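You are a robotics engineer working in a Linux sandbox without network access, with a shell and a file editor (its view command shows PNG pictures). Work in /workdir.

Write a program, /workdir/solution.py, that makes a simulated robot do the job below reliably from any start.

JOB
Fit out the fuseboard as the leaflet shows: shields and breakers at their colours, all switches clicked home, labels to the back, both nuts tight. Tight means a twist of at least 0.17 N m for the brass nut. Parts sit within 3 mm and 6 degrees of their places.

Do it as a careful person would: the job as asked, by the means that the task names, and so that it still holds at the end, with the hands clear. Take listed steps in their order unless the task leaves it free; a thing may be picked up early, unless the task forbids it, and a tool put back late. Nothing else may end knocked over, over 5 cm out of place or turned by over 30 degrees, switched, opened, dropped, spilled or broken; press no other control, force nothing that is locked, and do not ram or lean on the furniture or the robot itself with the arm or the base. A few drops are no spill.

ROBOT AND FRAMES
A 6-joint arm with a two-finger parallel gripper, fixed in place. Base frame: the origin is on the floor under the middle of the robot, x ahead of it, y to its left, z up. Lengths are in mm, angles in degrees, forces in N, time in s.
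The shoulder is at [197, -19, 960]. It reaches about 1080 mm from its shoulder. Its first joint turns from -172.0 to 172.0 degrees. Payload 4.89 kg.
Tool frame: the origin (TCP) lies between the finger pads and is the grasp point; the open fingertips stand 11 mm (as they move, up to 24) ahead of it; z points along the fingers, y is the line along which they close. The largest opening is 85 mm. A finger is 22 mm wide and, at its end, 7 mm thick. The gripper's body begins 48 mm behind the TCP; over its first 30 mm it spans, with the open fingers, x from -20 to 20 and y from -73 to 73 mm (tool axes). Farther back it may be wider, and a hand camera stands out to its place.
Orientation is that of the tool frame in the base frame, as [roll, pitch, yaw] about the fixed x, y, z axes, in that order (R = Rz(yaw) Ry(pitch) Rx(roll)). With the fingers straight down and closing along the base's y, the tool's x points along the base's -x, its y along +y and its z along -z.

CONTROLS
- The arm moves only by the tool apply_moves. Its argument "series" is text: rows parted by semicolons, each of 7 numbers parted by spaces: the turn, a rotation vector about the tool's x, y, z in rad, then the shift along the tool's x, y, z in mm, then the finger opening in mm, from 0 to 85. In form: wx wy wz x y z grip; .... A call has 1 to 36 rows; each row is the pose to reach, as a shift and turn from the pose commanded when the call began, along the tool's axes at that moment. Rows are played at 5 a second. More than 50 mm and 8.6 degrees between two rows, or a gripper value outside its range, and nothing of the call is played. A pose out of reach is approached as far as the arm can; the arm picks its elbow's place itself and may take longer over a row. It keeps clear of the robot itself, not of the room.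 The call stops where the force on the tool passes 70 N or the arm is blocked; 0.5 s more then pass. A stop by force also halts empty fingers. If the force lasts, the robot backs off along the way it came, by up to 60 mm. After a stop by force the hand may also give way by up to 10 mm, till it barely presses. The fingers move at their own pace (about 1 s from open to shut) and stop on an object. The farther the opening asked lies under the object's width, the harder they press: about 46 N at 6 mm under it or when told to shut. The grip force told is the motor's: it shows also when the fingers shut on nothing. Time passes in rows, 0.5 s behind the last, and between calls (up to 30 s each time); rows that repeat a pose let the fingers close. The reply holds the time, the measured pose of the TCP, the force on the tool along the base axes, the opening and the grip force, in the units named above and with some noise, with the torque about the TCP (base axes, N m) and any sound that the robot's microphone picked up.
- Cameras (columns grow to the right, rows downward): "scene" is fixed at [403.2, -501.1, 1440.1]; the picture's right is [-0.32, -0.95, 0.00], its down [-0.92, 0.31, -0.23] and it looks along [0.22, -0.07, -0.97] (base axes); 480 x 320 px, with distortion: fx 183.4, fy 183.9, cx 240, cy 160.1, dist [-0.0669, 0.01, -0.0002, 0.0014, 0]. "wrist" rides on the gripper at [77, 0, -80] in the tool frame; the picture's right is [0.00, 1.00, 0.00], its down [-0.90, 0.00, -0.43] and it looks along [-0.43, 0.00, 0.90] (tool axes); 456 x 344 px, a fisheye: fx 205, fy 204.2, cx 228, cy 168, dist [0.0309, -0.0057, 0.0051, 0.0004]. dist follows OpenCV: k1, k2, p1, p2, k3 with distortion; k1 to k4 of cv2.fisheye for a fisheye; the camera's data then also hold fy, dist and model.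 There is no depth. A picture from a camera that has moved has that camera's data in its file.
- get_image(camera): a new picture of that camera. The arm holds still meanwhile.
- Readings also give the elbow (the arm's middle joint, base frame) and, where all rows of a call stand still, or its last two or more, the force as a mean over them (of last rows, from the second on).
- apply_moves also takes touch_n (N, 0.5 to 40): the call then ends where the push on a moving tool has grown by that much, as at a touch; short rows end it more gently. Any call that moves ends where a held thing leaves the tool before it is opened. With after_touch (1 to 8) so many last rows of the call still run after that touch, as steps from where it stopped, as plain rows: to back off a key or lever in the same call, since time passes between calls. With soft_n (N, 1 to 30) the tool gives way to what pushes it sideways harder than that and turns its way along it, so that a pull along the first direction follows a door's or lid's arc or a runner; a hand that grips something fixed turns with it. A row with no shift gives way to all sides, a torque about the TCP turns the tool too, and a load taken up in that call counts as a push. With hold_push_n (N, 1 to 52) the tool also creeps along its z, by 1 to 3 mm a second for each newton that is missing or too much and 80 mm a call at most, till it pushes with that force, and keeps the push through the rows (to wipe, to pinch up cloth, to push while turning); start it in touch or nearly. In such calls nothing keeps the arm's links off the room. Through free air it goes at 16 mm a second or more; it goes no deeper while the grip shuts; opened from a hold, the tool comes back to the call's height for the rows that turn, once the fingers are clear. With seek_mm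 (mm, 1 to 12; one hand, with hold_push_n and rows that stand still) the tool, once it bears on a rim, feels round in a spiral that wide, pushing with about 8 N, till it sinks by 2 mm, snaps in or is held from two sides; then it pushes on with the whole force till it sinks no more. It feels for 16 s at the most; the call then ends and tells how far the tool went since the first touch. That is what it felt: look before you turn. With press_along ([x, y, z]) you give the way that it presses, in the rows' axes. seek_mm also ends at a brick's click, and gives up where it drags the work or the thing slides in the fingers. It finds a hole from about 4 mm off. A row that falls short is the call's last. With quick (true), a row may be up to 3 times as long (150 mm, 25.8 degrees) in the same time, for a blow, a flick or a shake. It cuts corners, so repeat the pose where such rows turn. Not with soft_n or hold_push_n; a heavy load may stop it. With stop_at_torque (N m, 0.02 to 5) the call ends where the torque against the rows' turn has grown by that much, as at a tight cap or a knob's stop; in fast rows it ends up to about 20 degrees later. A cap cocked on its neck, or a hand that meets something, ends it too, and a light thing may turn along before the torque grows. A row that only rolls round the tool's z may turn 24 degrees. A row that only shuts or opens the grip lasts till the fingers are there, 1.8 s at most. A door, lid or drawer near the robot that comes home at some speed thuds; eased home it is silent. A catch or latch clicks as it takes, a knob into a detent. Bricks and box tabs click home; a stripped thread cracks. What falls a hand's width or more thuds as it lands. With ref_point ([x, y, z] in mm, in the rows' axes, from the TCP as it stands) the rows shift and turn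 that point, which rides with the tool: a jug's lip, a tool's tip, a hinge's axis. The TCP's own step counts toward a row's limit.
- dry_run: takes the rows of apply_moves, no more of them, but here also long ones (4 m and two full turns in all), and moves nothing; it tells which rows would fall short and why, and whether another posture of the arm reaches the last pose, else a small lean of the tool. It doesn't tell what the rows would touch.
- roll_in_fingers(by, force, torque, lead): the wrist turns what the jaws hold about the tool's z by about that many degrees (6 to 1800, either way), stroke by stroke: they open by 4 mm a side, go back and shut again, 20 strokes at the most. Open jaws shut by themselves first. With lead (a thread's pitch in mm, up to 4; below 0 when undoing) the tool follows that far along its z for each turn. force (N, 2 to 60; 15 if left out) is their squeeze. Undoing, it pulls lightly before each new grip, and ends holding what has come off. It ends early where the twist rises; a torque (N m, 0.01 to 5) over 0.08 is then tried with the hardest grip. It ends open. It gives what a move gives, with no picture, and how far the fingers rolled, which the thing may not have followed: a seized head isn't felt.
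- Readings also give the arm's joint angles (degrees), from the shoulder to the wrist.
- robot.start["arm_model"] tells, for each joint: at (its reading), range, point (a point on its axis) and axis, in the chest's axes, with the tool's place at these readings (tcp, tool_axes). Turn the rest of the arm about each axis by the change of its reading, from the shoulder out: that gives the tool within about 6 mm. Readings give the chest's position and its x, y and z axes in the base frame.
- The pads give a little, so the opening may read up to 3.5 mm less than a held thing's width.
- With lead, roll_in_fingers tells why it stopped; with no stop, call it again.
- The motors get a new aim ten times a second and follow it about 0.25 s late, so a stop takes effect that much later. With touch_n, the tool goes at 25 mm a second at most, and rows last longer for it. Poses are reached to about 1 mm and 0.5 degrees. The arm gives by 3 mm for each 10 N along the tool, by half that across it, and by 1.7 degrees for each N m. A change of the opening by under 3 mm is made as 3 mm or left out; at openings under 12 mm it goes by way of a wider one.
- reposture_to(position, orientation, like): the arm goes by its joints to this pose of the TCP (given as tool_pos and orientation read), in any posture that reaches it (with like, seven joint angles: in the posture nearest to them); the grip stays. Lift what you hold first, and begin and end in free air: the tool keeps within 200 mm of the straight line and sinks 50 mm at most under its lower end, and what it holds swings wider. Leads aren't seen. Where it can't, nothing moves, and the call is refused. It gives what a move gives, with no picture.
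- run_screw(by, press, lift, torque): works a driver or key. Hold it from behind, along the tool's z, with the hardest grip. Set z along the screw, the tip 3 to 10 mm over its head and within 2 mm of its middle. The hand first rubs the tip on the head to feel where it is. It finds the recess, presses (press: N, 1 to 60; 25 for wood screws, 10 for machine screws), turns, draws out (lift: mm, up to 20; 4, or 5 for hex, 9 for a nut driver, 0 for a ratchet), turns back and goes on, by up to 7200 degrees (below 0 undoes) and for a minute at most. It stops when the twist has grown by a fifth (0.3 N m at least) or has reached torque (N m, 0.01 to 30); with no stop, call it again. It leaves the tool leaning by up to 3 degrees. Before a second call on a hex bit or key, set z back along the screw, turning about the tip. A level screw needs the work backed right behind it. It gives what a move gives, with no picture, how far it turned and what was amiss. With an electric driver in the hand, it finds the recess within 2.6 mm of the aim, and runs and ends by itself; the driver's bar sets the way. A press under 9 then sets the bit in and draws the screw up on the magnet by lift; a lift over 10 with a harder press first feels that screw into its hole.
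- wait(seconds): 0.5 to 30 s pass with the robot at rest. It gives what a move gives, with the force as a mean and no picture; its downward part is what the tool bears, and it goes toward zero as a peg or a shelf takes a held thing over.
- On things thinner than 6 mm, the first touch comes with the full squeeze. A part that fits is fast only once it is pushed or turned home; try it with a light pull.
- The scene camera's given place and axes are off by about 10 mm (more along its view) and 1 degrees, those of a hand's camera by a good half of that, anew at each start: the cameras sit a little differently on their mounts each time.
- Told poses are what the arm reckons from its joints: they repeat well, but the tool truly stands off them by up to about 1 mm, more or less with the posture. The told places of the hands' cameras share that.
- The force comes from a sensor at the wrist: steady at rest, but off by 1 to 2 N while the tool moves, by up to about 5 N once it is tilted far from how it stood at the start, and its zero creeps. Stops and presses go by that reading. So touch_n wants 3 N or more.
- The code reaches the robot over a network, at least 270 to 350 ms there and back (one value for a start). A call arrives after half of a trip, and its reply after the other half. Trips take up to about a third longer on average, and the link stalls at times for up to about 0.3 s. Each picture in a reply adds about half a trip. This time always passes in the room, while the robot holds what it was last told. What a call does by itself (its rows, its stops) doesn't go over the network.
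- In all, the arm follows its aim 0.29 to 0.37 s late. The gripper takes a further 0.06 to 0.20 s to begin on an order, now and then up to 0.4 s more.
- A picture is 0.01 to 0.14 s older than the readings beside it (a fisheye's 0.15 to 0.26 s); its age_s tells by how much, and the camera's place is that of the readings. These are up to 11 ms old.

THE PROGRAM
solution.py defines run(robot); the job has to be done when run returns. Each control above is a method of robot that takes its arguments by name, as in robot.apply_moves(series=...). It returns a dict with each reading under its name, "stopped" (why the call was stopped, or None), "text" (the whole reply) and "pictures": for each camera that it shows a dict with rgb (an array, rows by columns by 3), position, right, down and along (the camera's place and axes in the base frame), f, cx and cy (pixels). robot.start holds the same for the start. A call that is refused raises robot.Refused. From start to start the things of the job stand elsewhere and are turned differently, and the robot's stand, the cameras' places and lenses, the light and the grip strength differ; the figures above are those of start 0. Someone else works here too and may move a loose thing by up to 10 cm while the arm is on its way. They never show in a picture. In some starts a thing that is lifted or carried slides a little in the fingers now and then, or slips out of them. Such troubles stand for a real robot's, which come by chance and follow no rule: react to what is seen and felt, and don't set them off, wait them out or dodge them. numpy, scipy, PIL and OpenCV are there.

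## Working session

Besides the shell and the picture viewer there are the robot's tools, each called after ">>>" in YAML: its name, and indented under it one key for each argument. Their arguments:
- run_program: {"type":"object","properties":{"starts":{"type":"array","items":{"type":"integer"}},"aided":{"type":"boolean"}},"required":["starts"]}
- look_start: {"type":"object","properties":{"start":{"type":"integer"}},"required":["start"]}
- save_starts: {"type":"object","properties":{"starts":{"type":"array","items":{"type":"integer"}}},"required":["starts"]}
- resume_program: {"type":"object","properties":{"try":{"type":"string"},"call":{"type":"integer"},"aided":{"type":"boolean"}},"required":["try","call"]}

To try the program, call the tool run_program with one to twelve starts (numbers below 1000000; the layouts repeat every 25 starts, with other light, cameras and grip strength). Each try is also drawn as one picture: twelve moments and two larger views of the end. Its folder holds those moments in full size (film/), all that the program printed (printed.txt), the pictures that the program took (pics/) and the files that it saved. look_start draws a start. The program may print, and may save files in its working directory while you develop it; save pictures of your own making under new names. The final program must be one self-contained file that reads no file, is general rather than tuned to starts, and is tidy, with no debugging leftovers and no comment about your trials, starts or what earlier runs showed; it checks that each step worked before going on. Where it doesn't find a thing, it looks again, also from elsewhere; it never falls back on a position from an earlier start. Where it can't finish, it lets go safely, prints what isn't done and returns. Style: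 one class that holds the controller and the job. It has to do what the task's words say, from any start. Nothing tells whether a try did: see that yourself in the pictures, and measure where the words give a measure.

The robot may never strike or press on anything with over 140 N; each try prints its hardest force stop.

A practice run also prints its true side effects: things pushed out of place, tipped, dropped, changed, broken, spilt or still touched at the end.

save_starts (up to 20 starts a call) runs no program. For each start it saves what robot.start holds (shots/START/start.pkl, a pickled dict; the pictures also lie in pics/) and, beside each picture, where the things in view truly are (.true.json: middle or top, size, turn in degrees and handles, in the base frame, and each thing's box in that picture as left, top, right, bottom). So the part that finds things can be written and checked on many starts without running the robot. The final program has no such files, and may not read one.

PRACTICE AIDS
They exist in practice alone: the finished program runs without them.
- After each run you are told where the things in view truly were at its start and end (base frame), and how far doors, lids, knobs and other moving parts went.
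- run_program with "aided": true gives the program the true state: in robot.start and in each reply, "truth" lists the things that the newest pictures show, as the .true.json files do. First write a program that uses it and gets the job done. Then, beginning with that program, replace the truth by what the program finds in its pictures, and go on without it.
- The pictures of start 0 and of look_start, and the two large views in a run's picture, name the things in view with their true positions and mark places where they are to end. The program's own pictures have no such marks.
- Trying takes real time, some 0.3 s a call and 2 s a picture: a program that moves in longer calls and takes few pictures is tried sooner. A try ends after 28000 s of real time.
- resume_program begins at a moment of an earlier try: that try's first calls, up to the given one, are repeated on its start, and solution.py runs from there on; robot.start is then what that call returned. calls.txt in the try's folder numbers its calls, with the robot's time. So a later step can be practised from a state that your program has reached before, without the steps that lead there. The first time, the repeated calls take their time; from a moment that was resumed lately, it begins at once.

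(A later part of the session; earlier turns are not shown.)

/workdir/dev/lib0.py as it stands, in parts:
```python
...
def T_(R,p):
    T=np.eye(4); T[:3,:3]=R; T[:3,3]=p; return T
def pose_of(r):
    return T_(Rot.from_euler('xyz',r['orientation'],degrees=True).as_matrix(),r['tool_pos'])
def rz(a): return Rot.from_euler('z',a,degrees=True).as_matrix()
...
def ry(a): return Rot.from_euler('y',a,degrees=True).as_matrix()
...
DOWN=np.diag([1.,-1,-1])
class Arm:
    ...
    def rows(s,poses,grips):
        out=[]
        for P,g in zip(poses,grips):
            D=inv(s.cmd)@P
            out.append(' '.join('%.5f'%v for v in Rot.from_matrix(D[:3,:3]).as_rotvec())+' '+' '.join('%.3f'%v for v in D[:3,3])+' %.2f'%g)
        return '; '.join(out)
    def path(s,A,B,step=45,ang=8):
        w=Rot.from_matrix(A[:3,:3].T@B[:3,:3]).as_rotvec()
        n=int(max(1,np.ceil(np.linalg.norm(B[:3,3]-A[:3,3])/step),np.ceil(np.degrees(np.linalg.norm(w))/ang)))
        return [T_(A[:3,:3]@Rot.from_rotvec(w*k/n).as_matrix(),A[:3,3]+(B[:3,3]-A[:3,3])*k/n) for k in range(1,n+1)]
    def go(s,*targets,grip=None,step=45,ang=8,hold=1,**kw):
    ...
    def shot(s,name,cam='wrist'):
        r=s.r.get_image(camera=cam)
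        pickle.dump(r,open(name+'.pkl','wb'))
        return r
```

View /tmp/a.png

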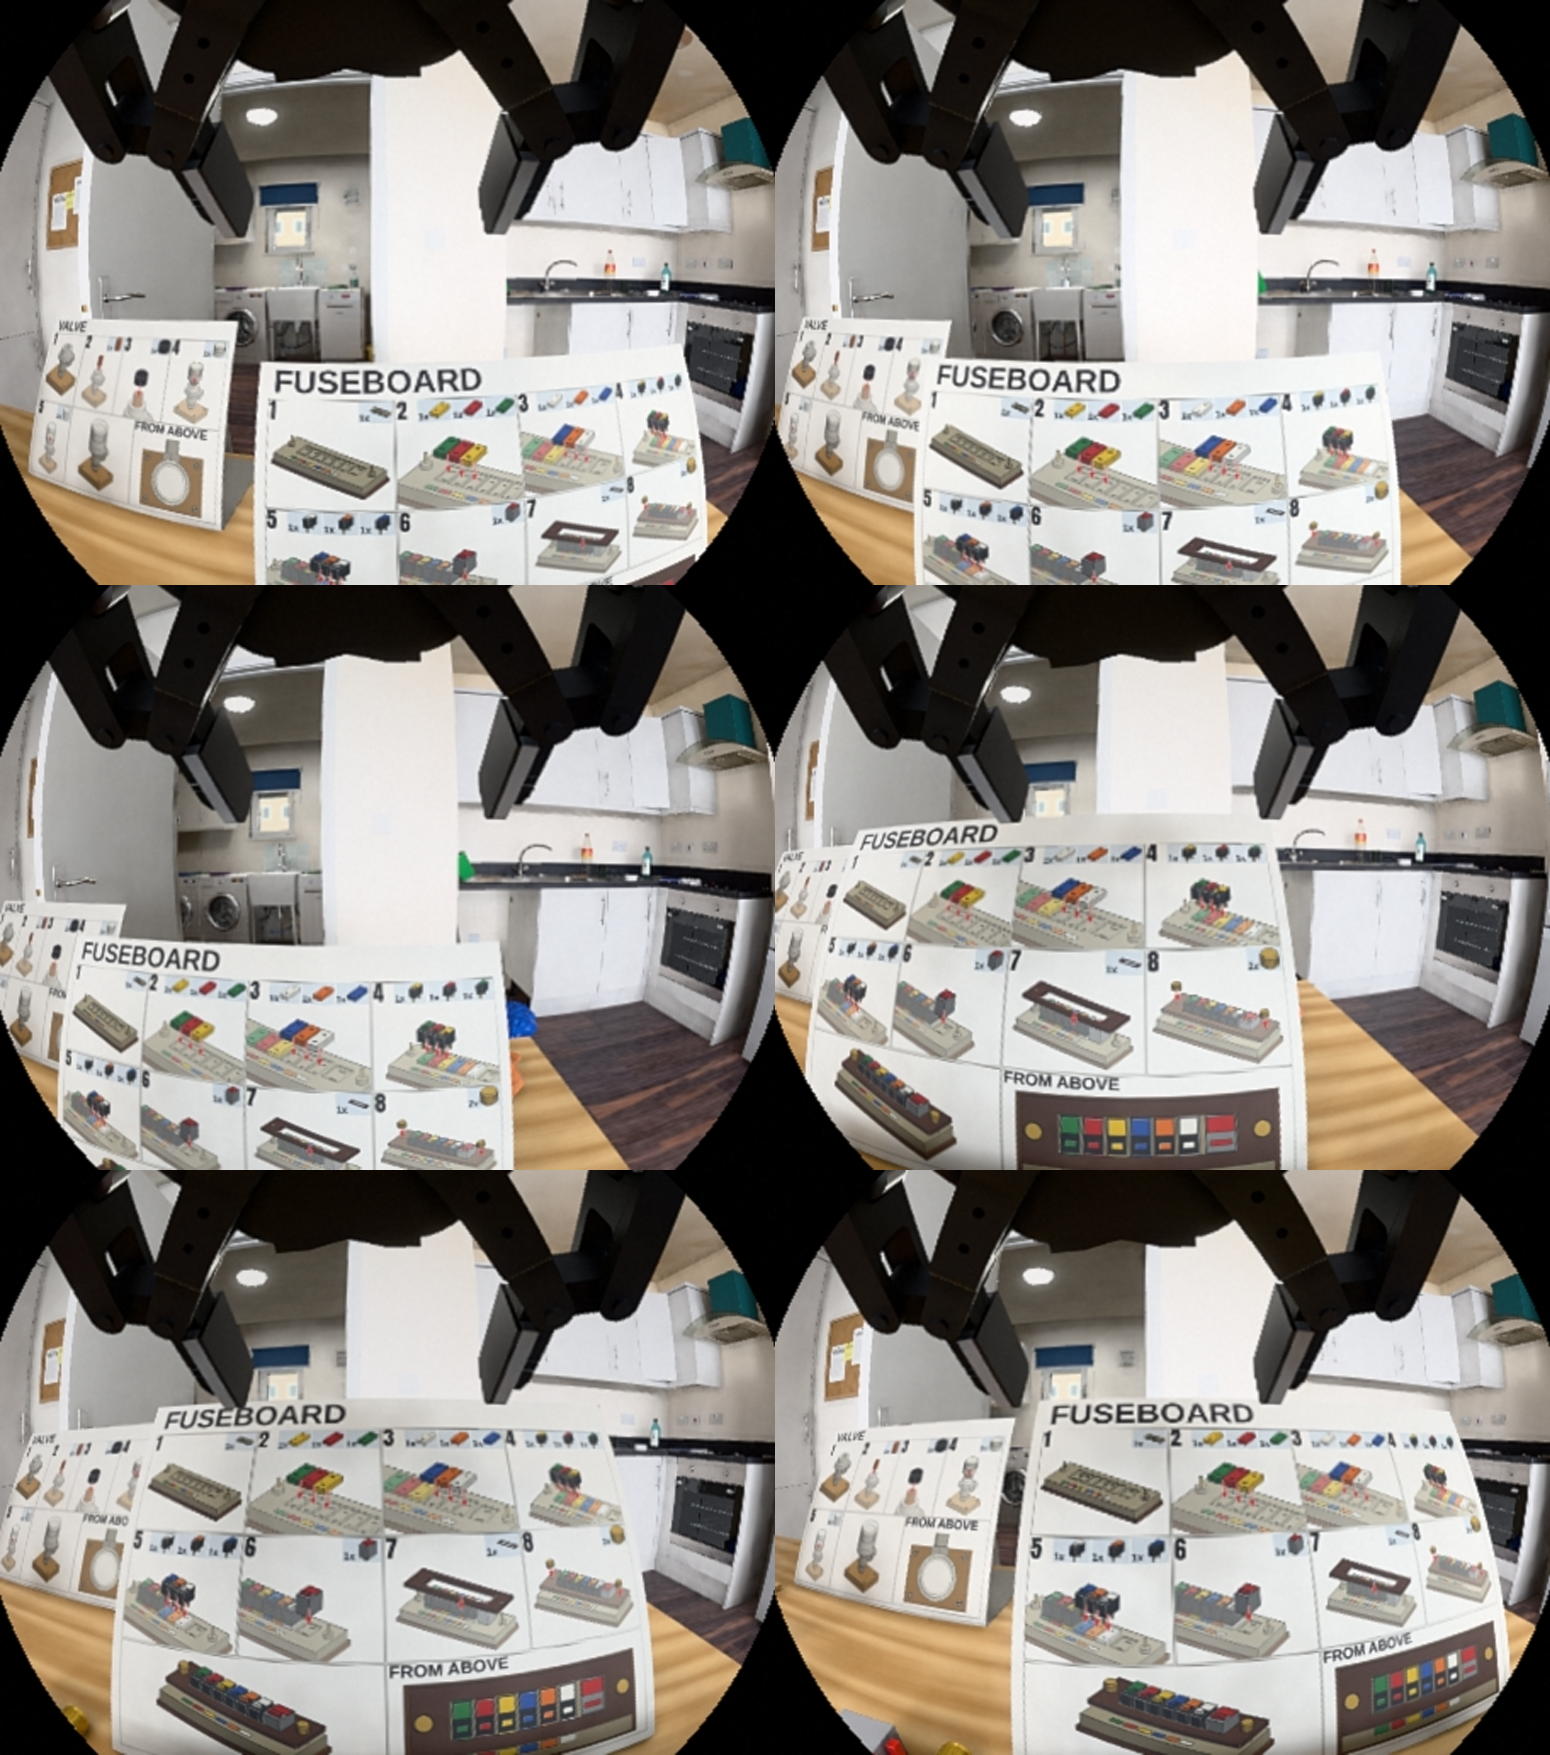

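```bash
cd /workdir && cat > solution.py <<'EOF'
import sys, os
sys.path.insert(0,'/workdir/dev')
from lib0 import *
def run(robot):
    a=Arm(robot)
    cov=[t for t in robot.start['truth'] if t['name']=='cover frame'][0]
    S=T_(rz(-135),[cov['centre'][0],cov['centre'][1],751])
    def cam(pos,tilt,yaw=-90):
        R=rz(yaw)@DOWN@ry(-(tilt-25.5))
        return S@T_(R,np.array(pos)-R@np.array([77,0,-80]))
    def look(pt,dist,tilt,yaw=-90,off=12):
        d=rz(yaw)@np.array([-np.sin(np.radians(tilt)),0,-np.cos(np.radians(tilt))])
        return cam(np.array(pt)-dist*d,tilt+off,yaw)
    r=a.go(cam([0,0,380],25.5))
    V=[('b0',[-100,150,45],165,5,-90),('b1',[0,150,45],165,5,-90),('b2',[100,150,45],165,5,-90),
       ('b3',[100,150,45],150,45,-90),('b4',[0,150,45],150,45,-90),('b5',[-100,150,45],150,45,-90),
       ('s0',[-260,60,10],140,5,-90),('s1',[-260,60,10],140,50,-90),('s2',[-370,30,10],140,50,-90),
       ('m0',[-290,220,30],160,5,-90),('m1',[-290,220,30],140,50,-90),('m2',[-300,250,30],150,50,0),('m3',[-300,250,30],150,45,-180),
       ('r0',[280,-50,20],180,5,-90),('r1',[280,-50,15],130,55,-90),('r2',[290,30,40],160,50,-90),('r3',[290,150,50],170,5,-90),('r4',[290,150,50],150,50,-90),('r5',[350,150,50],130,60,0),('r6',[300,-50,20],140,55,0),
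       ('c0',[120,0,12],140,5,-90),('c1',[120,0,12],140,55,-90)]
    for n,pt,d,t,y in V:
        P=look(pt,d,t,y)
        up=a.cmd.copy(); up[2,3]=max(up[2,3],900); P2=P.copy(); P2[2,3]=max(P[2,3],900)
        r=a.go(up,P2,P,hold=2); print(n,r['tool_pos'],a.cmd[:3,3].round(1),r['joint angles'],r['time'])
        a.shot(n)
EOF
cat > dev/show.py <<'EOF'
import pickle,cv2,numpy as np,sys
def load(f):
    r=pickle.load(open(f,'rb')); return r['pictures']['wrist'] if 'pictures' in r else r
def sheet(ims,cols,out='/tmp/a.png'):
    h=max(i.shape[0] for i in ims);w=max(i.shape[1] for i in ims)
    ims=[cv2.copyMakeBorder(i,0,h-i.shape[0],0,w-i.shape[1],0) for i in ims]
    while len(ims)%cols: ims.append(ims[0]*0)
    cv2.imwrite(out,np.vstack([np.hstack(ims[i:i+cols]) for i in range(0,len(ims),cols)]))
if __name__=='__main__':
    d=sys.argv[1]; ims=[]
    for n in sys.argv[2:]:
        im=load('%s/%s.pkl'%(d,n))['rgb'][:230,50:406][::-1,::-1,::-1]
        im=cv2.resize(im,None,fx=2.2,fy=2.2,interpolation=cv2.INTER_CUBIC); cv2.putText(im,n,(5,20),0,.7,(0,255,0),2); ims.append(im)
    sheet(ims,2)
EOF
```

```text
(no output)
```

>>> run_program:
  starts: [0]
  aided: true

```text
start 0: the program ran to its end; ended at 72 s after 45 calls; force stops 0; side effects: none; picture: runs/005_start0/film.png
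truly, at the start (base frame, mm): green shield middle [618.0, -297.0, 758.0], turned -105.0 degrees; red shield middle [526.0, -408.0, 758.0], turned -135.0 degrees; yellow shield middle [451.0, -281.0, 758.0], turned 111.0 degrees; blue shield middle [559.0, -233.0, 758.0], turned -1.0 degrees; orange shield middle [568.0, -366.0, 758.0], turned -135.0 degrees; white shield middle [471.0, -355.0, 758.0], turned 146.0 degrees; cover frame middle [305.0, -506.0, 757.0], turned -135.0 degrees; green-labelled breaker middle [200.0, -805.0, 787.0], turned -135.0 degrees; red-labelled breaker middle [103.0, -640.0, 763.0], turned -99.0 degrees; yellow-labelled breaker middle [157.0, -847.0, 787.0], turned -135.0 degrees; blue-labelled breaker middle [25.0, -681.0, 763.0], turned 126.0 degrees; orange-labelled breaker middle [115.0, -720.0, 787.0], turned -135.0 degrees; white-labelled breaker middle [242.0, -763.0, 787.0], turned -135.0 degrees; main switch block middle [699.0, -465.0, 770.0], turned -45.0 degrees; brass nut middle [588.0, -474.0, 761.0], turned -33.0 degrees; brass nut middle [684.0, -532.0, 752.0], turned -137.0 degrees
truly, at the end (base frame, mm): green shield middle [618.0, -297.0, 758.0], turned -105.0 degrees; red shield middle [526.0, -408.0, 758.0], turned -135.0 degrees; yellow shield middle [451.0, -281.0, 758.0], turned 111.0 degrees; blue shield middle [559.0, -233.0, 758.0], turned -1.0 degrees; orange shield middle [568.0, -366.0, 758.0], turned -135.0 degrees; white shield middle [471.0, -355.0, 758.0], turned 146.0 degrees; cover frame middle [305.0, -506.0, 757.0], turned -135.0 degrees; green-labelled breaker middle [200.0, -805.0, 787.0], turned -135.0 degrees; red-labelled breaker middle [103.0, -640.0, 763.0], turned -99.0 degrees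; yellow-labelled breaker middle [157.0, -847.0, 787.0], turned -135.0 degrees; blue-labelled breaker middle [25.0, -681.0, 763.0], turned 126.0 degrees; orange-labelled breaker middle [115.0, -720.0, 787.0], turned -135.0 degrees; white-labelled breaker middle [242.0, -763.0, 787.0], turned -135.0 degrees; main switch block middle [699.0, -465.0, 770.0], turned -45.0 degrees; brass nut middle [588.0, -474.0, 761.0], turned -33.0 degrees; brass nut middle [684.0, -532.0, 752.0], turned -137.0 degrees
b0 [517.2, -576.8, 870.0] [ 517.1 -576.7  869.9] [-61.3, 44.0, 0.0, 67.2, 103.1, 92.4, -16.0] 5.1
b1 [445.9, -647.7, 869.8] [ 446.4 -647.4  869.9] [-68.4, 46.5, 0.0, 62.9, 101.6, 93.4, -23.0] 8.0
b2 [375.2, -718.5, 870.4] [ 375.7 -718.1  869.9] [-74.8, 50.9, 0.0, 54.6, 98.2, 94.2, -29.4] 10.8
b3 [341.3, -684.4, 874.2] [ 341.3 -683.8  874.1] [-84.4, 34.2, 0.0, 100.0, 159.6, 70.9, -34.8] 14.3
b4 [411.7, -612.9, 873.8] [ 412.  -613.   874.1] [-76.5, 30.9, 0.0, 106.9, 165.3, 74.4, -27.5] 17.2
b5 [483.1, -542.7, 874.2] [ 482.8 -542.3  874.1] [-67.3, 29.1, 0.0, 110.7, 169.3, 78.8, -19.1] 20.1
s0 [568.2, -401.4, 809.9] [ 568.1 -401.4  810. ] [-50.0, 37.1, 0.0, 89.8, 118.7, 90.7, -4.7] 24.0
s1 [532.8, -366.6, 832.4] [ 532.9 -366.2  832.5] [-52.6, 29.1, 0.0, 128.6, 193.8, 85.5, -5.9] 28.1
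s2 [589.1, -267.5, 832.0] [ 589.4 -267.2  832.5] [-38.2, 29.4, 0.0, 128.2, 193.8, 94.0, 5.7] 31.4
m0 [700.9, -492.7, 849.9] [ 701.3 -492.1  849.9] [-47.0, 56.3, 0.0, 47.2, 95.0, 90.3, -1.9] 35.4
m1 [667.0, -458.8, 852.3] [ 667.2 -458.1  852.5] [-47.7, 39.6, 0.0, 100.3, 176.4, 88.4, -2.1] 39.3
m2 [690.1, -474.7, 859.0] [ 690.1 -474.5  858.9] [-57.3, 48.7, 0.0, 67.1, 106.8, 54.8, -105.2] 44.2
m3 [692.8, -471.7, 858.6] [ 692.9 -471.6  859.1] [-37.3, 53.2, 0.0, 58.1, 106.8, 121.4, 99.1] 51.1
r0 [105.3, -702.6, 859.8] [ 106.  -703.   859.8] [-95.0, 39.6, 0.0, 77.5, 111.6, 96.5, -49.6] 56.4
r1 [80.2, -676.9, 900.4] [  74.6 -671.6  831.7] [-109.9, 26.0, 0.0, 106.0, 147.1, 61.5, -60.9] 59.5
r2 [80.3, -676.9, 900.3] [ 111.9 -723.   875.3] [-109.9, 26.0, 0.0, 105.9, 147.0, 61.5, -60.9] 61.3
r3 [80.3, -676.9, 900.3] [ 241.  -852.1  879.9] [-109.9, 26.0, 0.0, 105.9, 147.0, 61.5, -60.9] 63.0
r4 [80.3, -676.9, 900.3] [ 202.2 -813.3  878.9] [-109.9, 26.0, 0.0, 105.9, 147.0, 61.5, -60.9] 64.7
r5 [80.3, -676.9, 900.3] [ 162.5 -860.6  866.8] [-109.9, 26.0, 0.0, 105.9, 147.0, 61.5, -60.9] 66.4
r6 [82.2, -678.6, 906.3] [  54.7 -685.6  842.4] [-109.7, 25.6, 0.0, 105.4, 146.2, 61.6, -60.7] 68.0
c0 [81.9, -678.4, 906.9] [ 257.  -627.7  812. ] [-109.7, 25.6, 0.0, 105.4, 146.2, 61.6, -60.7] 69.7
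c1 [81.9, -678.4, 906.9] [ 217.3 -588.   834.4] [-109.7, 25.6, 0.0, 105.4, 146.2, 61.6, -60.7] 71.4
```

```bash
cd /workdir; python3 dev/show.py runs/005_start0 b0 b1 b2 b3 b4 b5; cp /tmp/a.png /tmp/b.png;  python3 dev/show.py runs/005_start0 s0 s1 m0 m1 m2 m3
```

```text
(no output)
```

View /tmp/b.png

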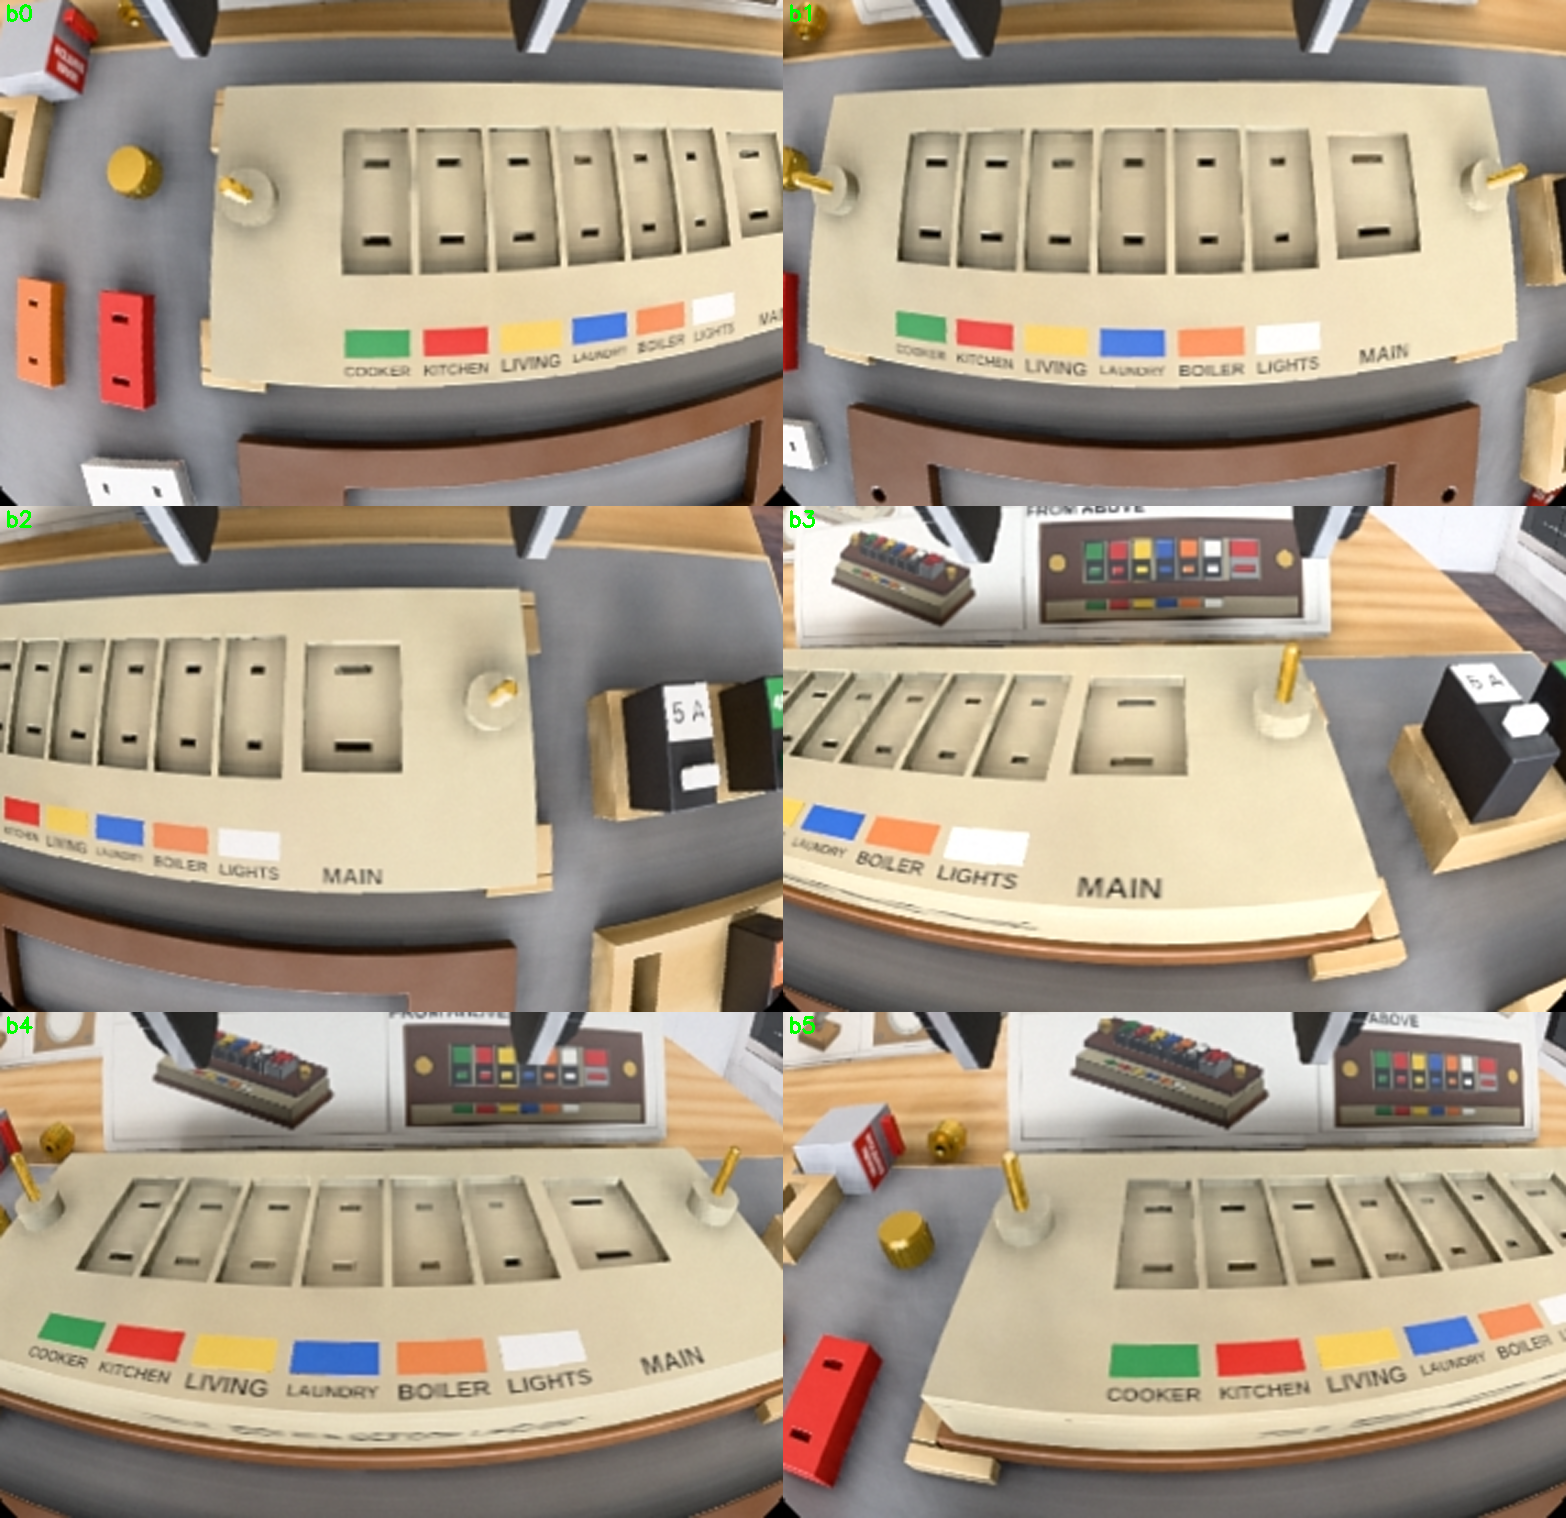

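View /tmp/a.png

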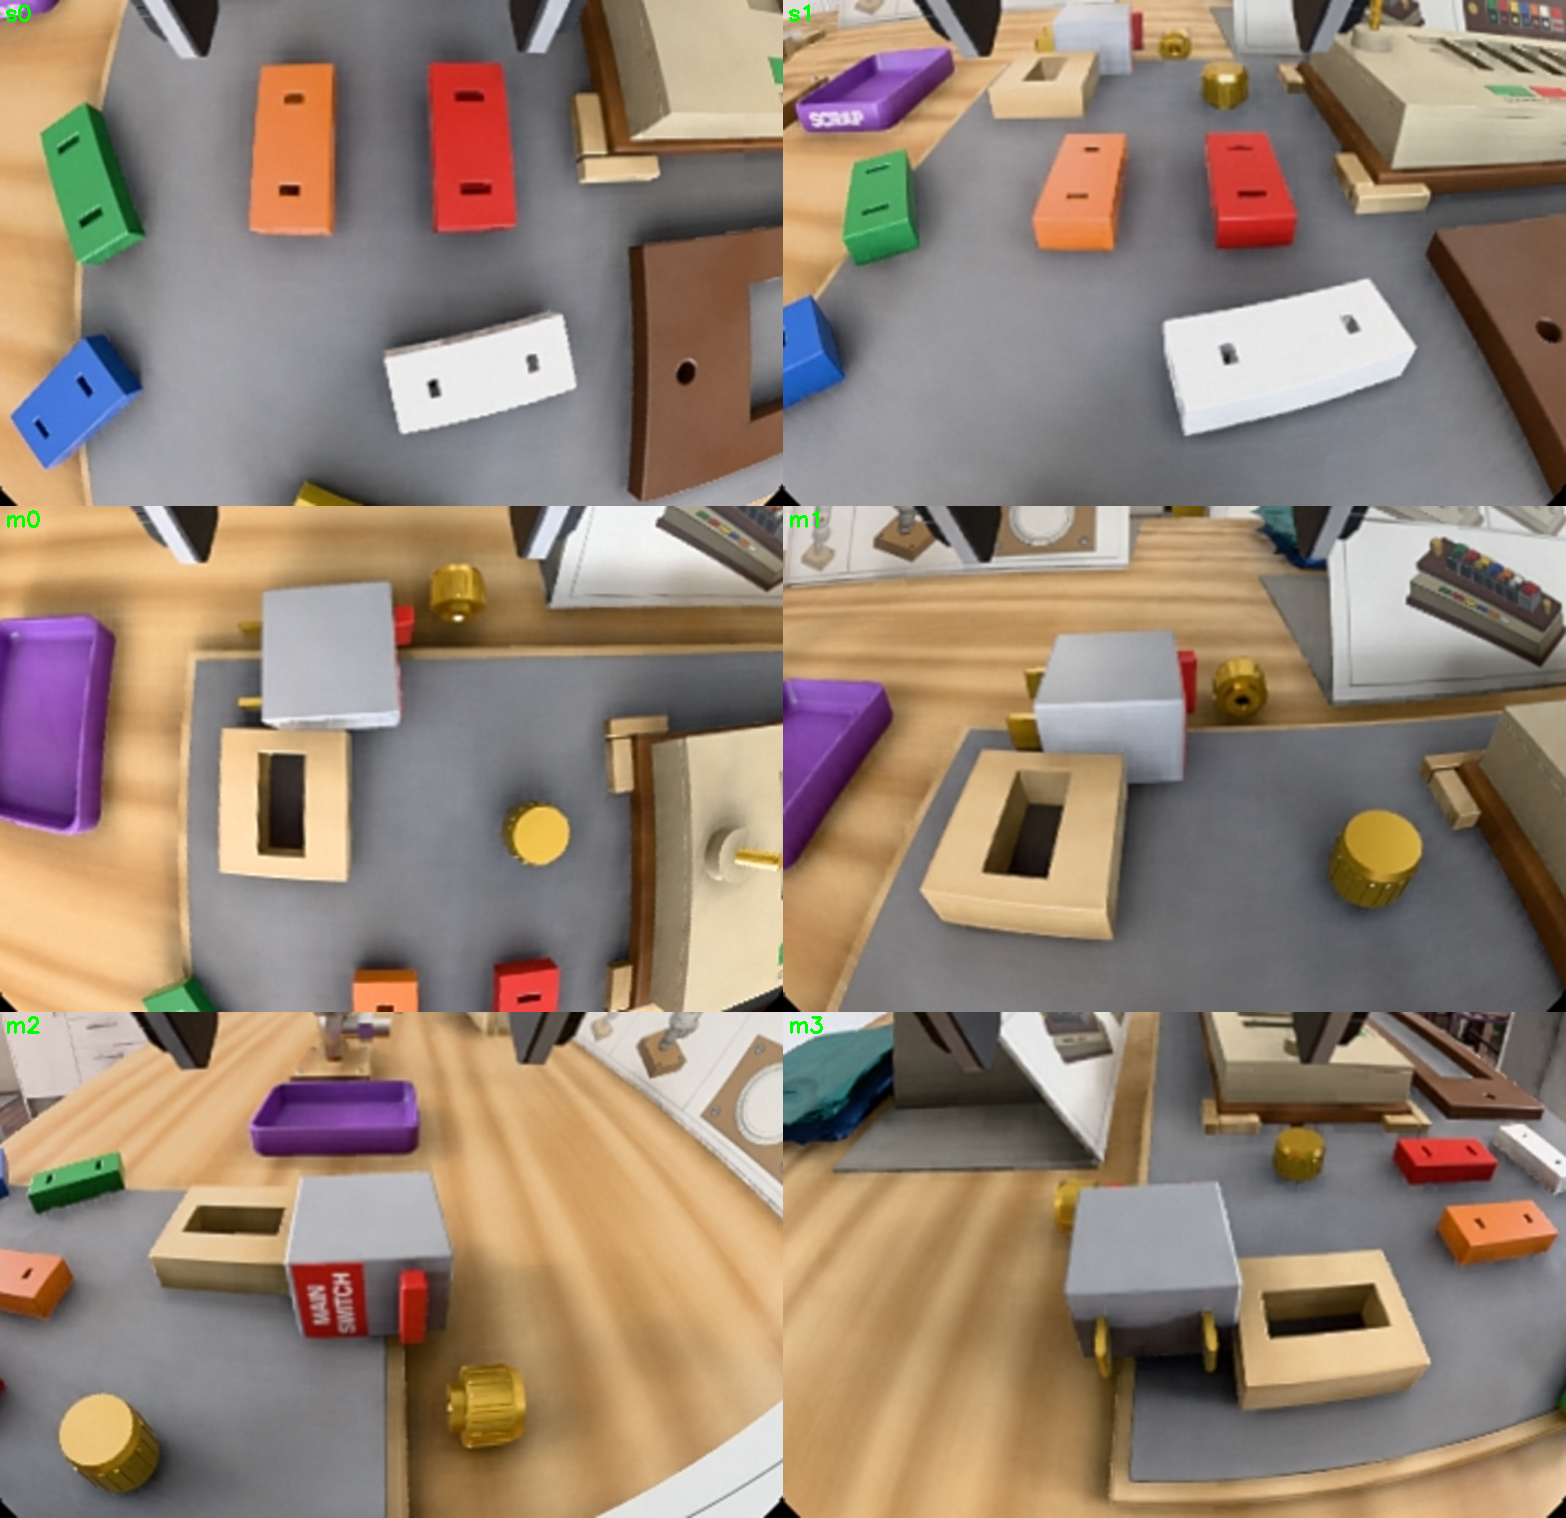

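```bash
cd /workdir && cat > solution.py <<'EOF'
import sys, os
sys.path.insert(0,'/workdir/dev')
from lib0 import *
def run(robot):
    a=Arm(robot)
    S=T_(rz(-135),[305,-506,751])
    def cam(pos,tilt,yaw=-90):
        R=rz(yaw)@DOWN@ry(-(tilt-25.5))
        return S@T_(R,np.array(pos)-R@np.array([77,0,-80]))
    def look(pt,dist,tilt,yaw=-90,off=12):
        d=rz(yaw)@np.array([-np.sin(np.radians(tilt)),0,-np.cos(np.radians(tilt))])
        return cam(np.array(pt)-dist*d,tilt+off,yaw)
    r=a.go(cam([0,0,380],25.5))
    V=[('r1',[280,-50,15],130,55,-90),('r2',[290,30,40],160,50,-90),('r3',[290,150,50],170,5,-90),('r4',[290,150,50],150,50,-90),('r5',[350,150,50],130,60,0),('r6',[300,-50,20],140,55,0),
       ('r7',[240,-50,20],130,50,-150),('r8',[320,-70,20],140,3,-90),('r9',[290,30,30],160,3,-90),
       ('c0',[120,0,12],140,5,-90),('c1',[120,0,12],140,45,-150),('c2',[-120,0,12],140,5,-90),('c3',[0,0,12],220,5,-90)]
    for n,pt,d,t,y in V:
        P=look(pt,d,t,y)
        up=a.cmd.copy(); up[2,3]=max(up[2,3],900); P2=P.copy(); P2[2,3]=max(P[2,3],900)
        t0=time.time()
        r=robot.dry_run(series=a.rows([up,P2,P],[85]*3)); print(n,round(time.time()-t0,2),{k:v for k,v in r.items()})
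        if 'short' in r['text'] and 'no row' not in r['text'].lower(): continue
        r=a.go(up,P2,P,hold=2); print(n,r['tool_pos'],a.cmd[:3,3].round(1),r['joint angles'],r['time'])
        if np.linalg.norm(r['tool_pos']-a.cmd[:3,3])>3: print(r['text']); a.cmd=pose_of(r)
        a.shot(n)
EOF
```

```text
(no output)
```

>>> run_program:
  starts: [0]

```text
start 0: the program ran to its end; ended at 47 s after 34 calls; force stops 0; side effects: none; picture: runs/006_start0/film.png
truly, at the start (base frame, mm): green shield middle [618.0, -297.0, 758.0], turned -105.0 degrees; red shield middle [526.0, -408.0, 758.0], turned -135.0 degrees; yellow shield middle [451.0, -281.0, 758.0], turned 111.0 degrees; blue shield middle [559.0, -233.0, 758.0], turned -1.0 degrees; orange shield middle [568.0, -366.0, 758.0], turned -135.0 degrees; white shield middle [471.0, -355.0, 758.0], turned 146.0 degrees; cover frame middle [305.0, -506.0, 757.0], turned -135.0 degrees; green-labelled breaker middle [200.0, -805.0, 787.0], turned -135.0 degrees; red-labelled breaker middle [103.0, -640.0, 763.0], turned -99.0 degrees; yellow-labelled breaker middle [157.0, -847.0, 787.0], turned -135.0 degrees; blue-labelled breaker middle [25.0, -681.0, 763.0], turned 126.0 degrees; orange-labelled breaker middle [115.0, -720.0, 787.0], turned -135.0 degrees; white-labelled breaker middle [242.0, -763.0, 787.0], turned -135.0 degrees; main switch block middle [699.0, -465.0, 770.0], turned -45.0 degrees; brass nut middle [588.0, -474.0, 761.0], turned -33.0 degrees; brass nut middle [684.0, -532.0, 752.0], turned -137.0 degrees
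truly, at the end (base frame, mm): green shield middle [618.0, -297.0, 758.0], turned -105.0 degrees; red shield middle [526.0, -408.0, 758.0], turned -135.0 degrees; yellow shield middle [451.0, -281.0, 758.0], turned 111.0 degrees; blue shield middle [559.0, -233.0, 758.0], turned -1.0 degrees; orange shield middle [568.0, -366.0, 758.0], turned -135.0 degrees; white shield middle [471.0, -355.0, 758.0], turned 146.0 degrees; cover frame middle [305.0, -506.0, 757.0], turned -135.0 degrees; green-labelled breaker middle [200.0, -805.0, 787.0], turned -135.0 degrees; red-labelled breaker middle [103.0, -640.0, 763.0], turned -97.0 degrees; yellow-labelled breaker middle [158.0, -847.0, 787.0], turned -135.0 degrees; blue-labelled breaker middle [25.0, -681.0, 763.0], turned 126.0 degrees; orange-labelled breaker middle [115.0, -720.0, 787.0], turned -135.0 degrees; white-labelled breaker middle [242.0, -763.0, 787.0], turned -135.0 degrees; main switch block middle [699.0, -465.0, 770.0], turned -45.0 degrees; brass nut middle [588.0, -474.0, 761.0], turned -33.0 degrees; brass nut middle [684.0, -532.0, 752.0], turned -137.0 degrees
ped': None, 'text': "would fall short: row 2, 3 (row 2: the arm would meet the robot's body; short by 39.0 mm and 105.0 degrees; another posture of the arm reaches the last pose)", 'would fall short': "row 2, 3 (row 2: the arm would meet the robot's body; short by 39.0 mm and 105.0 degrees; another posture of the arm reaches the last pose)", 'pictures': {}}
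r8 0.24 {'stopped': None, 'text': 'every row is in reach', 'every row is in reach': '', 'pictures': {}}
r8 [67.6, -720.6, 823.7] [  67.3 -720.8  818.1] [-97.5, 44.8, 0.0, 73.8, 111.6, 97.6, -52.2] 25.7
time: 25.7
tool_pos: [67.6, -720.6, 823.7]
orientation: [179.1, -10.2, 135.2]
contact_force: [1.1, 3.7, 14.4]
mean force: [0.69, 2.23, 11.06]
wrist_torque: [0.52, -0.52, 0.13]
finger_gap: 86.0
gripper_force: 2.2
joint angles: [-97.5, 44.8, 0.0, 73.8, 111.6, 97.6, -52.2]
elbow: [28.0, -297.9, 1262.0]
joints allow a turn about the tool's z of: [220.0, -120.0]
chest position: [0.0, 0.4, 959.9]
chest axes: [[1.0, 0.0, 0.0], [0.0, 1.0, -0.0004], [0.0, 0.0004, 1.0]]
r9 0.89 {'stopped': None, 'text': 'every row is in reach', 'every row is in reach': '', 'pictures': {}}
r9 [158.5, -770.2, 841.6] [ 158.5 -769.6  848.1] [-90.1, 51.3, 0.0, 58.7, 102.9, 98.3, -44.4] 29.3
time: 29.3
tool_pos: [158.5, -770.2, 841.6]
orientation: [-179.1, -10.8, 134.7]
contact_force: [-0.1, -0.6, 0.5]
mean force: [0.03, -0.86, 0.02]
wrist_torque: [0.08, -0.02, 0.0]
finger_gap: 85.2
gripper_force: 0.0
joint angles: [-90.1, 51.3, 0.0, 58.7, 102.9, 98.3, -44.4]
elbow: [67.1, -332.0, 1226.0]
joints allow a turn about the tool's z of: [220.0, -130.0]
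chest position: [0.0, 0.0, 959.9]
chest axes: [[1.0, 0.0, 0.0], [0.0, 1.0, 0.0], [0.0, 0.0, 1.0]]
c0 0.31 {'stopped': None, 'text': 'every row is in reach', 'every row is in reach': '', 'pictures': {}}
c0 [256.8, -627.1, 811.9] [ 257.  -627.7  812. ] [-82.4, 37.9, 0.0, 88.4, 119.5, 95.1, -37.0] 33.1
c1 0.32 {'stopped': None, 'text': 'every row is in reach', 'every row is in reach': '', 'pictures': {}}
c1 [217.3, -598.6, 834.2] [ 218. -599.  834.] [-83.5, 29.6, 0.0, 120.0, 179.2, 100.9, 18.4] 38.0
c2 0.4 {'stopped': None, 'text': 'every row is in reach', 'every row is in reach': '', 'pictures': {}}
c2 [426.3, -457.2, 812.2] [ 426.7 -458.   812. ] [-63.3, 30.4, 0.0, 101.3, 123.7, 92.9, -18.1] 42.8
c3 0.32 {'stopped': None, 'text': 'every row is in reach', 'every row is in reach': '', 'pictures': {}}
c3 [336.0, -537.7, 891.6] [ 336.9 -537.9  891.7] [-74.0, 26.1, 0.0, 94.2, 112.8, 94.1, -28.8] 46.2
```

```bash
cd /workdir; head -12 runs/006_start0/printed.txt | cut -c1-260; ls runs/006_start0/*.pkl;  python3 dev/show.py runs/006_start0 r3 r4 r8 r9 c0 c1
```

```text
r1 0.27 {'stopped': None, 'text': "would fall short: row 2, 3 (row 2: the arm would meet the robot's body; short by 49.0 mm and 6.0 degrees; no clear posture reaches the last pose from here; it does with the tool turned by [-8.0, 8.0, -10.0] degrees about the 
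r2 0.25 {'stopped': None, 'text': 'every row is in reach', 'every row is in reach': '', 'pictures': {}}
r2 [111.6, -723.1, 875.5] [ 111.9 -723.   875.3] [-107.0, 33.7, 0.0, 101.0, 153.7, 58.4, -56.5] 6.3
r3 0.3 {'stopped': None, 'text': 'every row is in reach', 'every row is in reach': '', 'pictures': {}}
r3 [240.8, -852.0, 880.0] [ 241.  -852.1  879.9] [-85.3, 70.2, 0.0, 16.0, 79.9, 95.6, -39.9] 10.4
r4 0.3 {'stopped': None, 'text': 'every row is in reach', 'every row is in reach': '', 'pictures': {}}
r4 [201.6, -813.6, 879.0] [ 202.2 -813.3  878.9] [-97.6, 43.8, 0.0, 82.8, 150.8, 62.0, -46.2] 14.2
r5 0.33 {'stopped': None, 'text': 'would fall short: row 2, 3 (row 2: joint 3 at its end (1 is at the shoulder); short by 20.0 mm and 28.0 degrees; no clear posture reaches the last pose from here)', 'would fall short': 'row 2, 3 (row 2: joint 3 at its end (1 
r6 0.21 {'stopped': None, 'text': 'every row is in reach', 'every row is in reach': '', 'pictures': {}}
r6 [54.7, -685.6, 842.8] [  54.7 -685.6  842.4] [-108.0, 54.3, 0.0, 53.8, 70.0, 72.6, -159.0] 19.8
r7 0.5 {'stopped': None, 'text': "would fall short: row 2, 3 (row 2: the arm would meet the robot's body; short by 39.0 mm and 105.0 degrees; another posture of the arm reaches the last pose)", 'would fall short': "row 2, 3 (row 2: the arm would meet the robot
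r8 0.24 {'stopped': None, 'text': 'every row is in reach', 'every row is in reach': '', 'pictures': {}}
runs/006_start0/c0.pkl
runs/006_start0/c1.pkl
runs/006_start0/c2.pkl
runs/006_start0/c3.pkl
runs/006_start0/r2.pkl
runs/006_start0/r3.pkl
runs/006_start0/r4.pkl
runs/006_start0/r6.pkl
runs/006_start0/r8.pkl
runs/006_start0/r9.pkl
```

View /tmp/a.png

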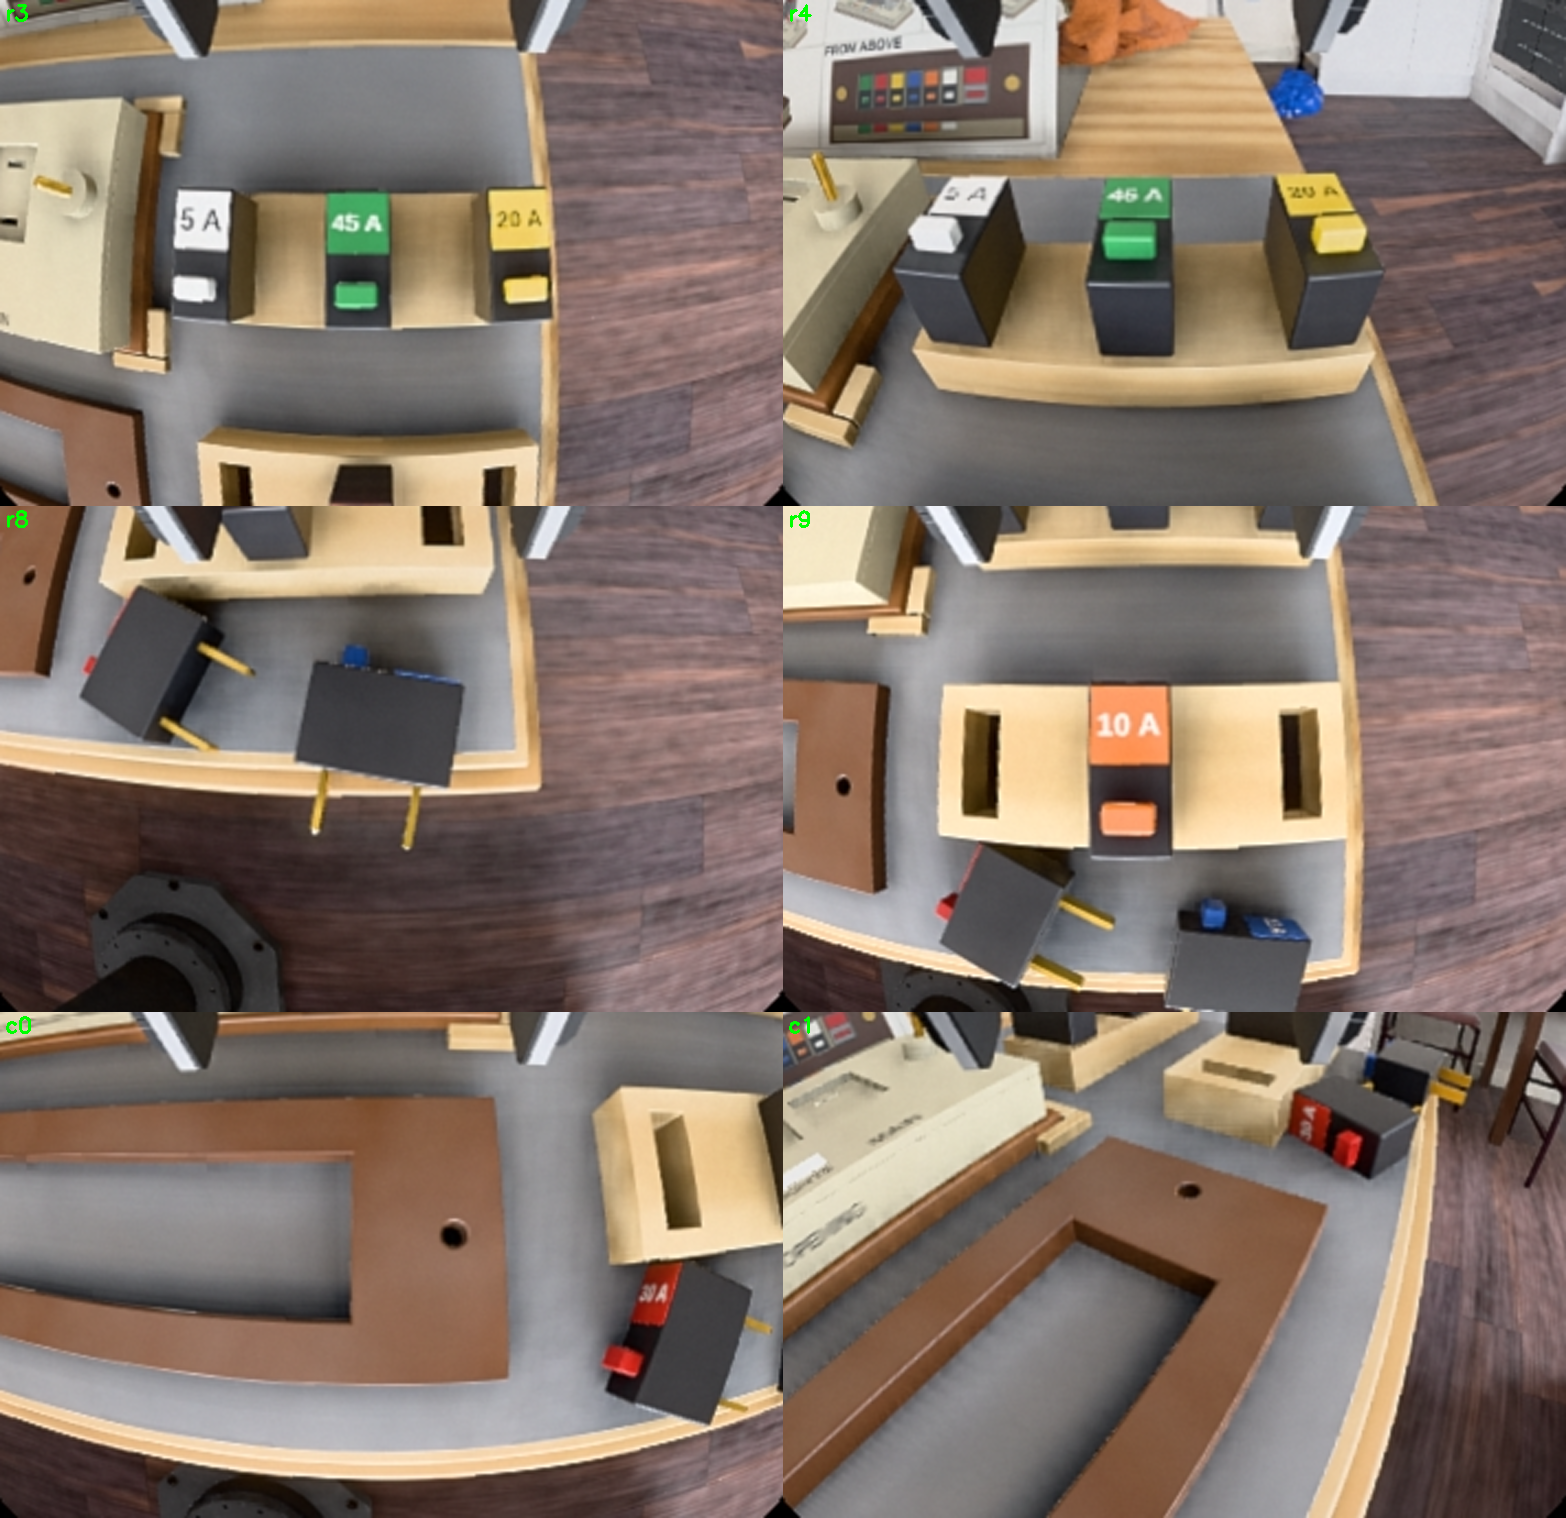

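```bash
cd /workdir; cat > dev/geo.py <<'EOF'
import numpy as np, cv2, pickle
from lib0 import *
from show import sheet
X0=T_(np.array([[0,1,0],[-0.9024,0,-0.431],[-0.431,0,0.9024]]).T,[77,0,-80])
X0[:3,:3]=Rot.from_matrix(X0[:3,:3]).as_matrix()
def dT(x): return T_(Rot.from_rotvec(x[3:6]).as_matrix(),x[:3])
class V:
    def __init__(s,f):
        p=pickle.load(open(f,'rb'))['pictures']['wrist']; s.p=p; s.rgb=p['rgb']
        s.told=T_(Rot.from_matrix(np.array([p['right'],p['down'],p['along']]).T).as_matrix(),p['position']); s.C=s.told.copy()
        s.img=s.rgb.astype(np.float32)
    def proj(s,P,C=None):
        C=s.C if C is None else C; p=s.p
        q=(P-C[:3,3])@C[:3,:3]; r=np.hypot(q[...,0],q[...,1])+1e-9; t=np.arctan2(r,q[...,2]); k=p['dist']; t2=t*t
        d=t*(1+t2*(k[0]+t2*(k[1]+t2*(k[2]+t2*k[3]))))/r
        return np.stack([p['f']*d*q[...,0]+p['cx'],p['fy']*d*q[...,1]+p['cy']],-1)
    def ortho(s,S,u0,u1,v0,v1,z,k=4):
        U,W=np.meshgrid(np.arange(u0,u1,1/k),np.arange(v1,v0,-1/k)); P=np.stack([U,W,U*0+z],-1)@S[:3,:3].T+S[:3,3]
        uv=s.proj(P).astype(np.float32); return cv2.remap(s.rgb,uv[...,0],uv[...,1],cv2.INTER_CUBIC)
S0=T_(rz(-135),[305,-506,751])
def grid(im,u0,v1,k,step=10):
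    im=im.copy()
    for u in np.arange(np.ceil(u0/step)*step,u0+im.shape[1]/k,step):
        x=int((u-u0)*k); cv2.line(im,(x,0),(x,8),(255,0,255),1)
        if u%(2*step)==0: cv2.putText(im,'%d'%u,(x-10,20),0,.4,(255,0,255),1)
        for v in np.arange(np.floor(v1/step)*step,v1-im.shape[0]/k,-step): cv2.circle(im,(x,int((v1-v)*k)),1,(255,0,255),-1)
    for v in np.arange(np.floor(v1/step)*step,v1-im.shape[0]/k,-step):
        if v%(2*step)==0: cv2.putText(im,'%d'%v,(0,int((v1-v)*k)+4),0,.4,(255,0,255),1)
    return im
EOF
cat > dev/t1.py <<'EOF'
from geo import *
from scipy.optimize import least_squares
names=['b0','b1','b2','b3','b4','b5']
vs=[V('../runs/005_start0/%s.pkl'%n) for n in names]
# align plane patches: hand-eye + plane height, photometric on the swatch strip
U,W=np.meshgrid(np.arange(-110,110,1.),np.arange(84,116,1.))
for sig in (4,2,1):
    ims=[cv2.GaussianBlur(v.img,(0,0),sig) for v in vs]
    def res(x):
        P=np.stack([U,W,U*0+x[6]],-1)@S0[:3,:3].T+S0[:3,3]; o=[]
        for v,im in zip(vs,ims):
            from scipy.ndimage import map_coordinates
            uv=v.proj(P,v.told@dT(np.r_[x[:3],x[3:6]/100]))
            a=np.stack([map_coordinates(im[...,c],[uv[...,1],uv[...,0]],order=1,mode='nearest') for c in range(3)],-1)
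            a=np.log(a+20); o.append(a-a.mean((0,1)))
        o=np.array(o); return np.r_[(o-o.mean(0)).ravel(),x[:3]/5*.1,x[3:6]*.1]
    if sig==4: x=np.r_[np.zeros(6),45]
    x=least_squares(res,x,diff_step=None,x_scale=1,jac='3-point',loss='soft_l1',f_scale=.1).x; print(x.round(2))
np.save('he0.npy',np.r_[x[:3],x[3:6]/100])
for v in vs: v.C=v.told@dT(np.load('he0.npy'))
sheet([grid(vs[i].ortho(S0,-190,190,70,220,x[6]),-190,220,4)[...,::-1] for i in (1,4)],1)
EOF
cd dev; python3 t1.py
```

```text
[  0.75   1.73 -10.3    4.71  -0.64   0.74  42.43]
[ 0.93  2.11 -9.34  3.89 -0.64  0.71 42.26]
[ 0.92  2.32 -8.89  3.54 -0.54  0.74 42.25]
```

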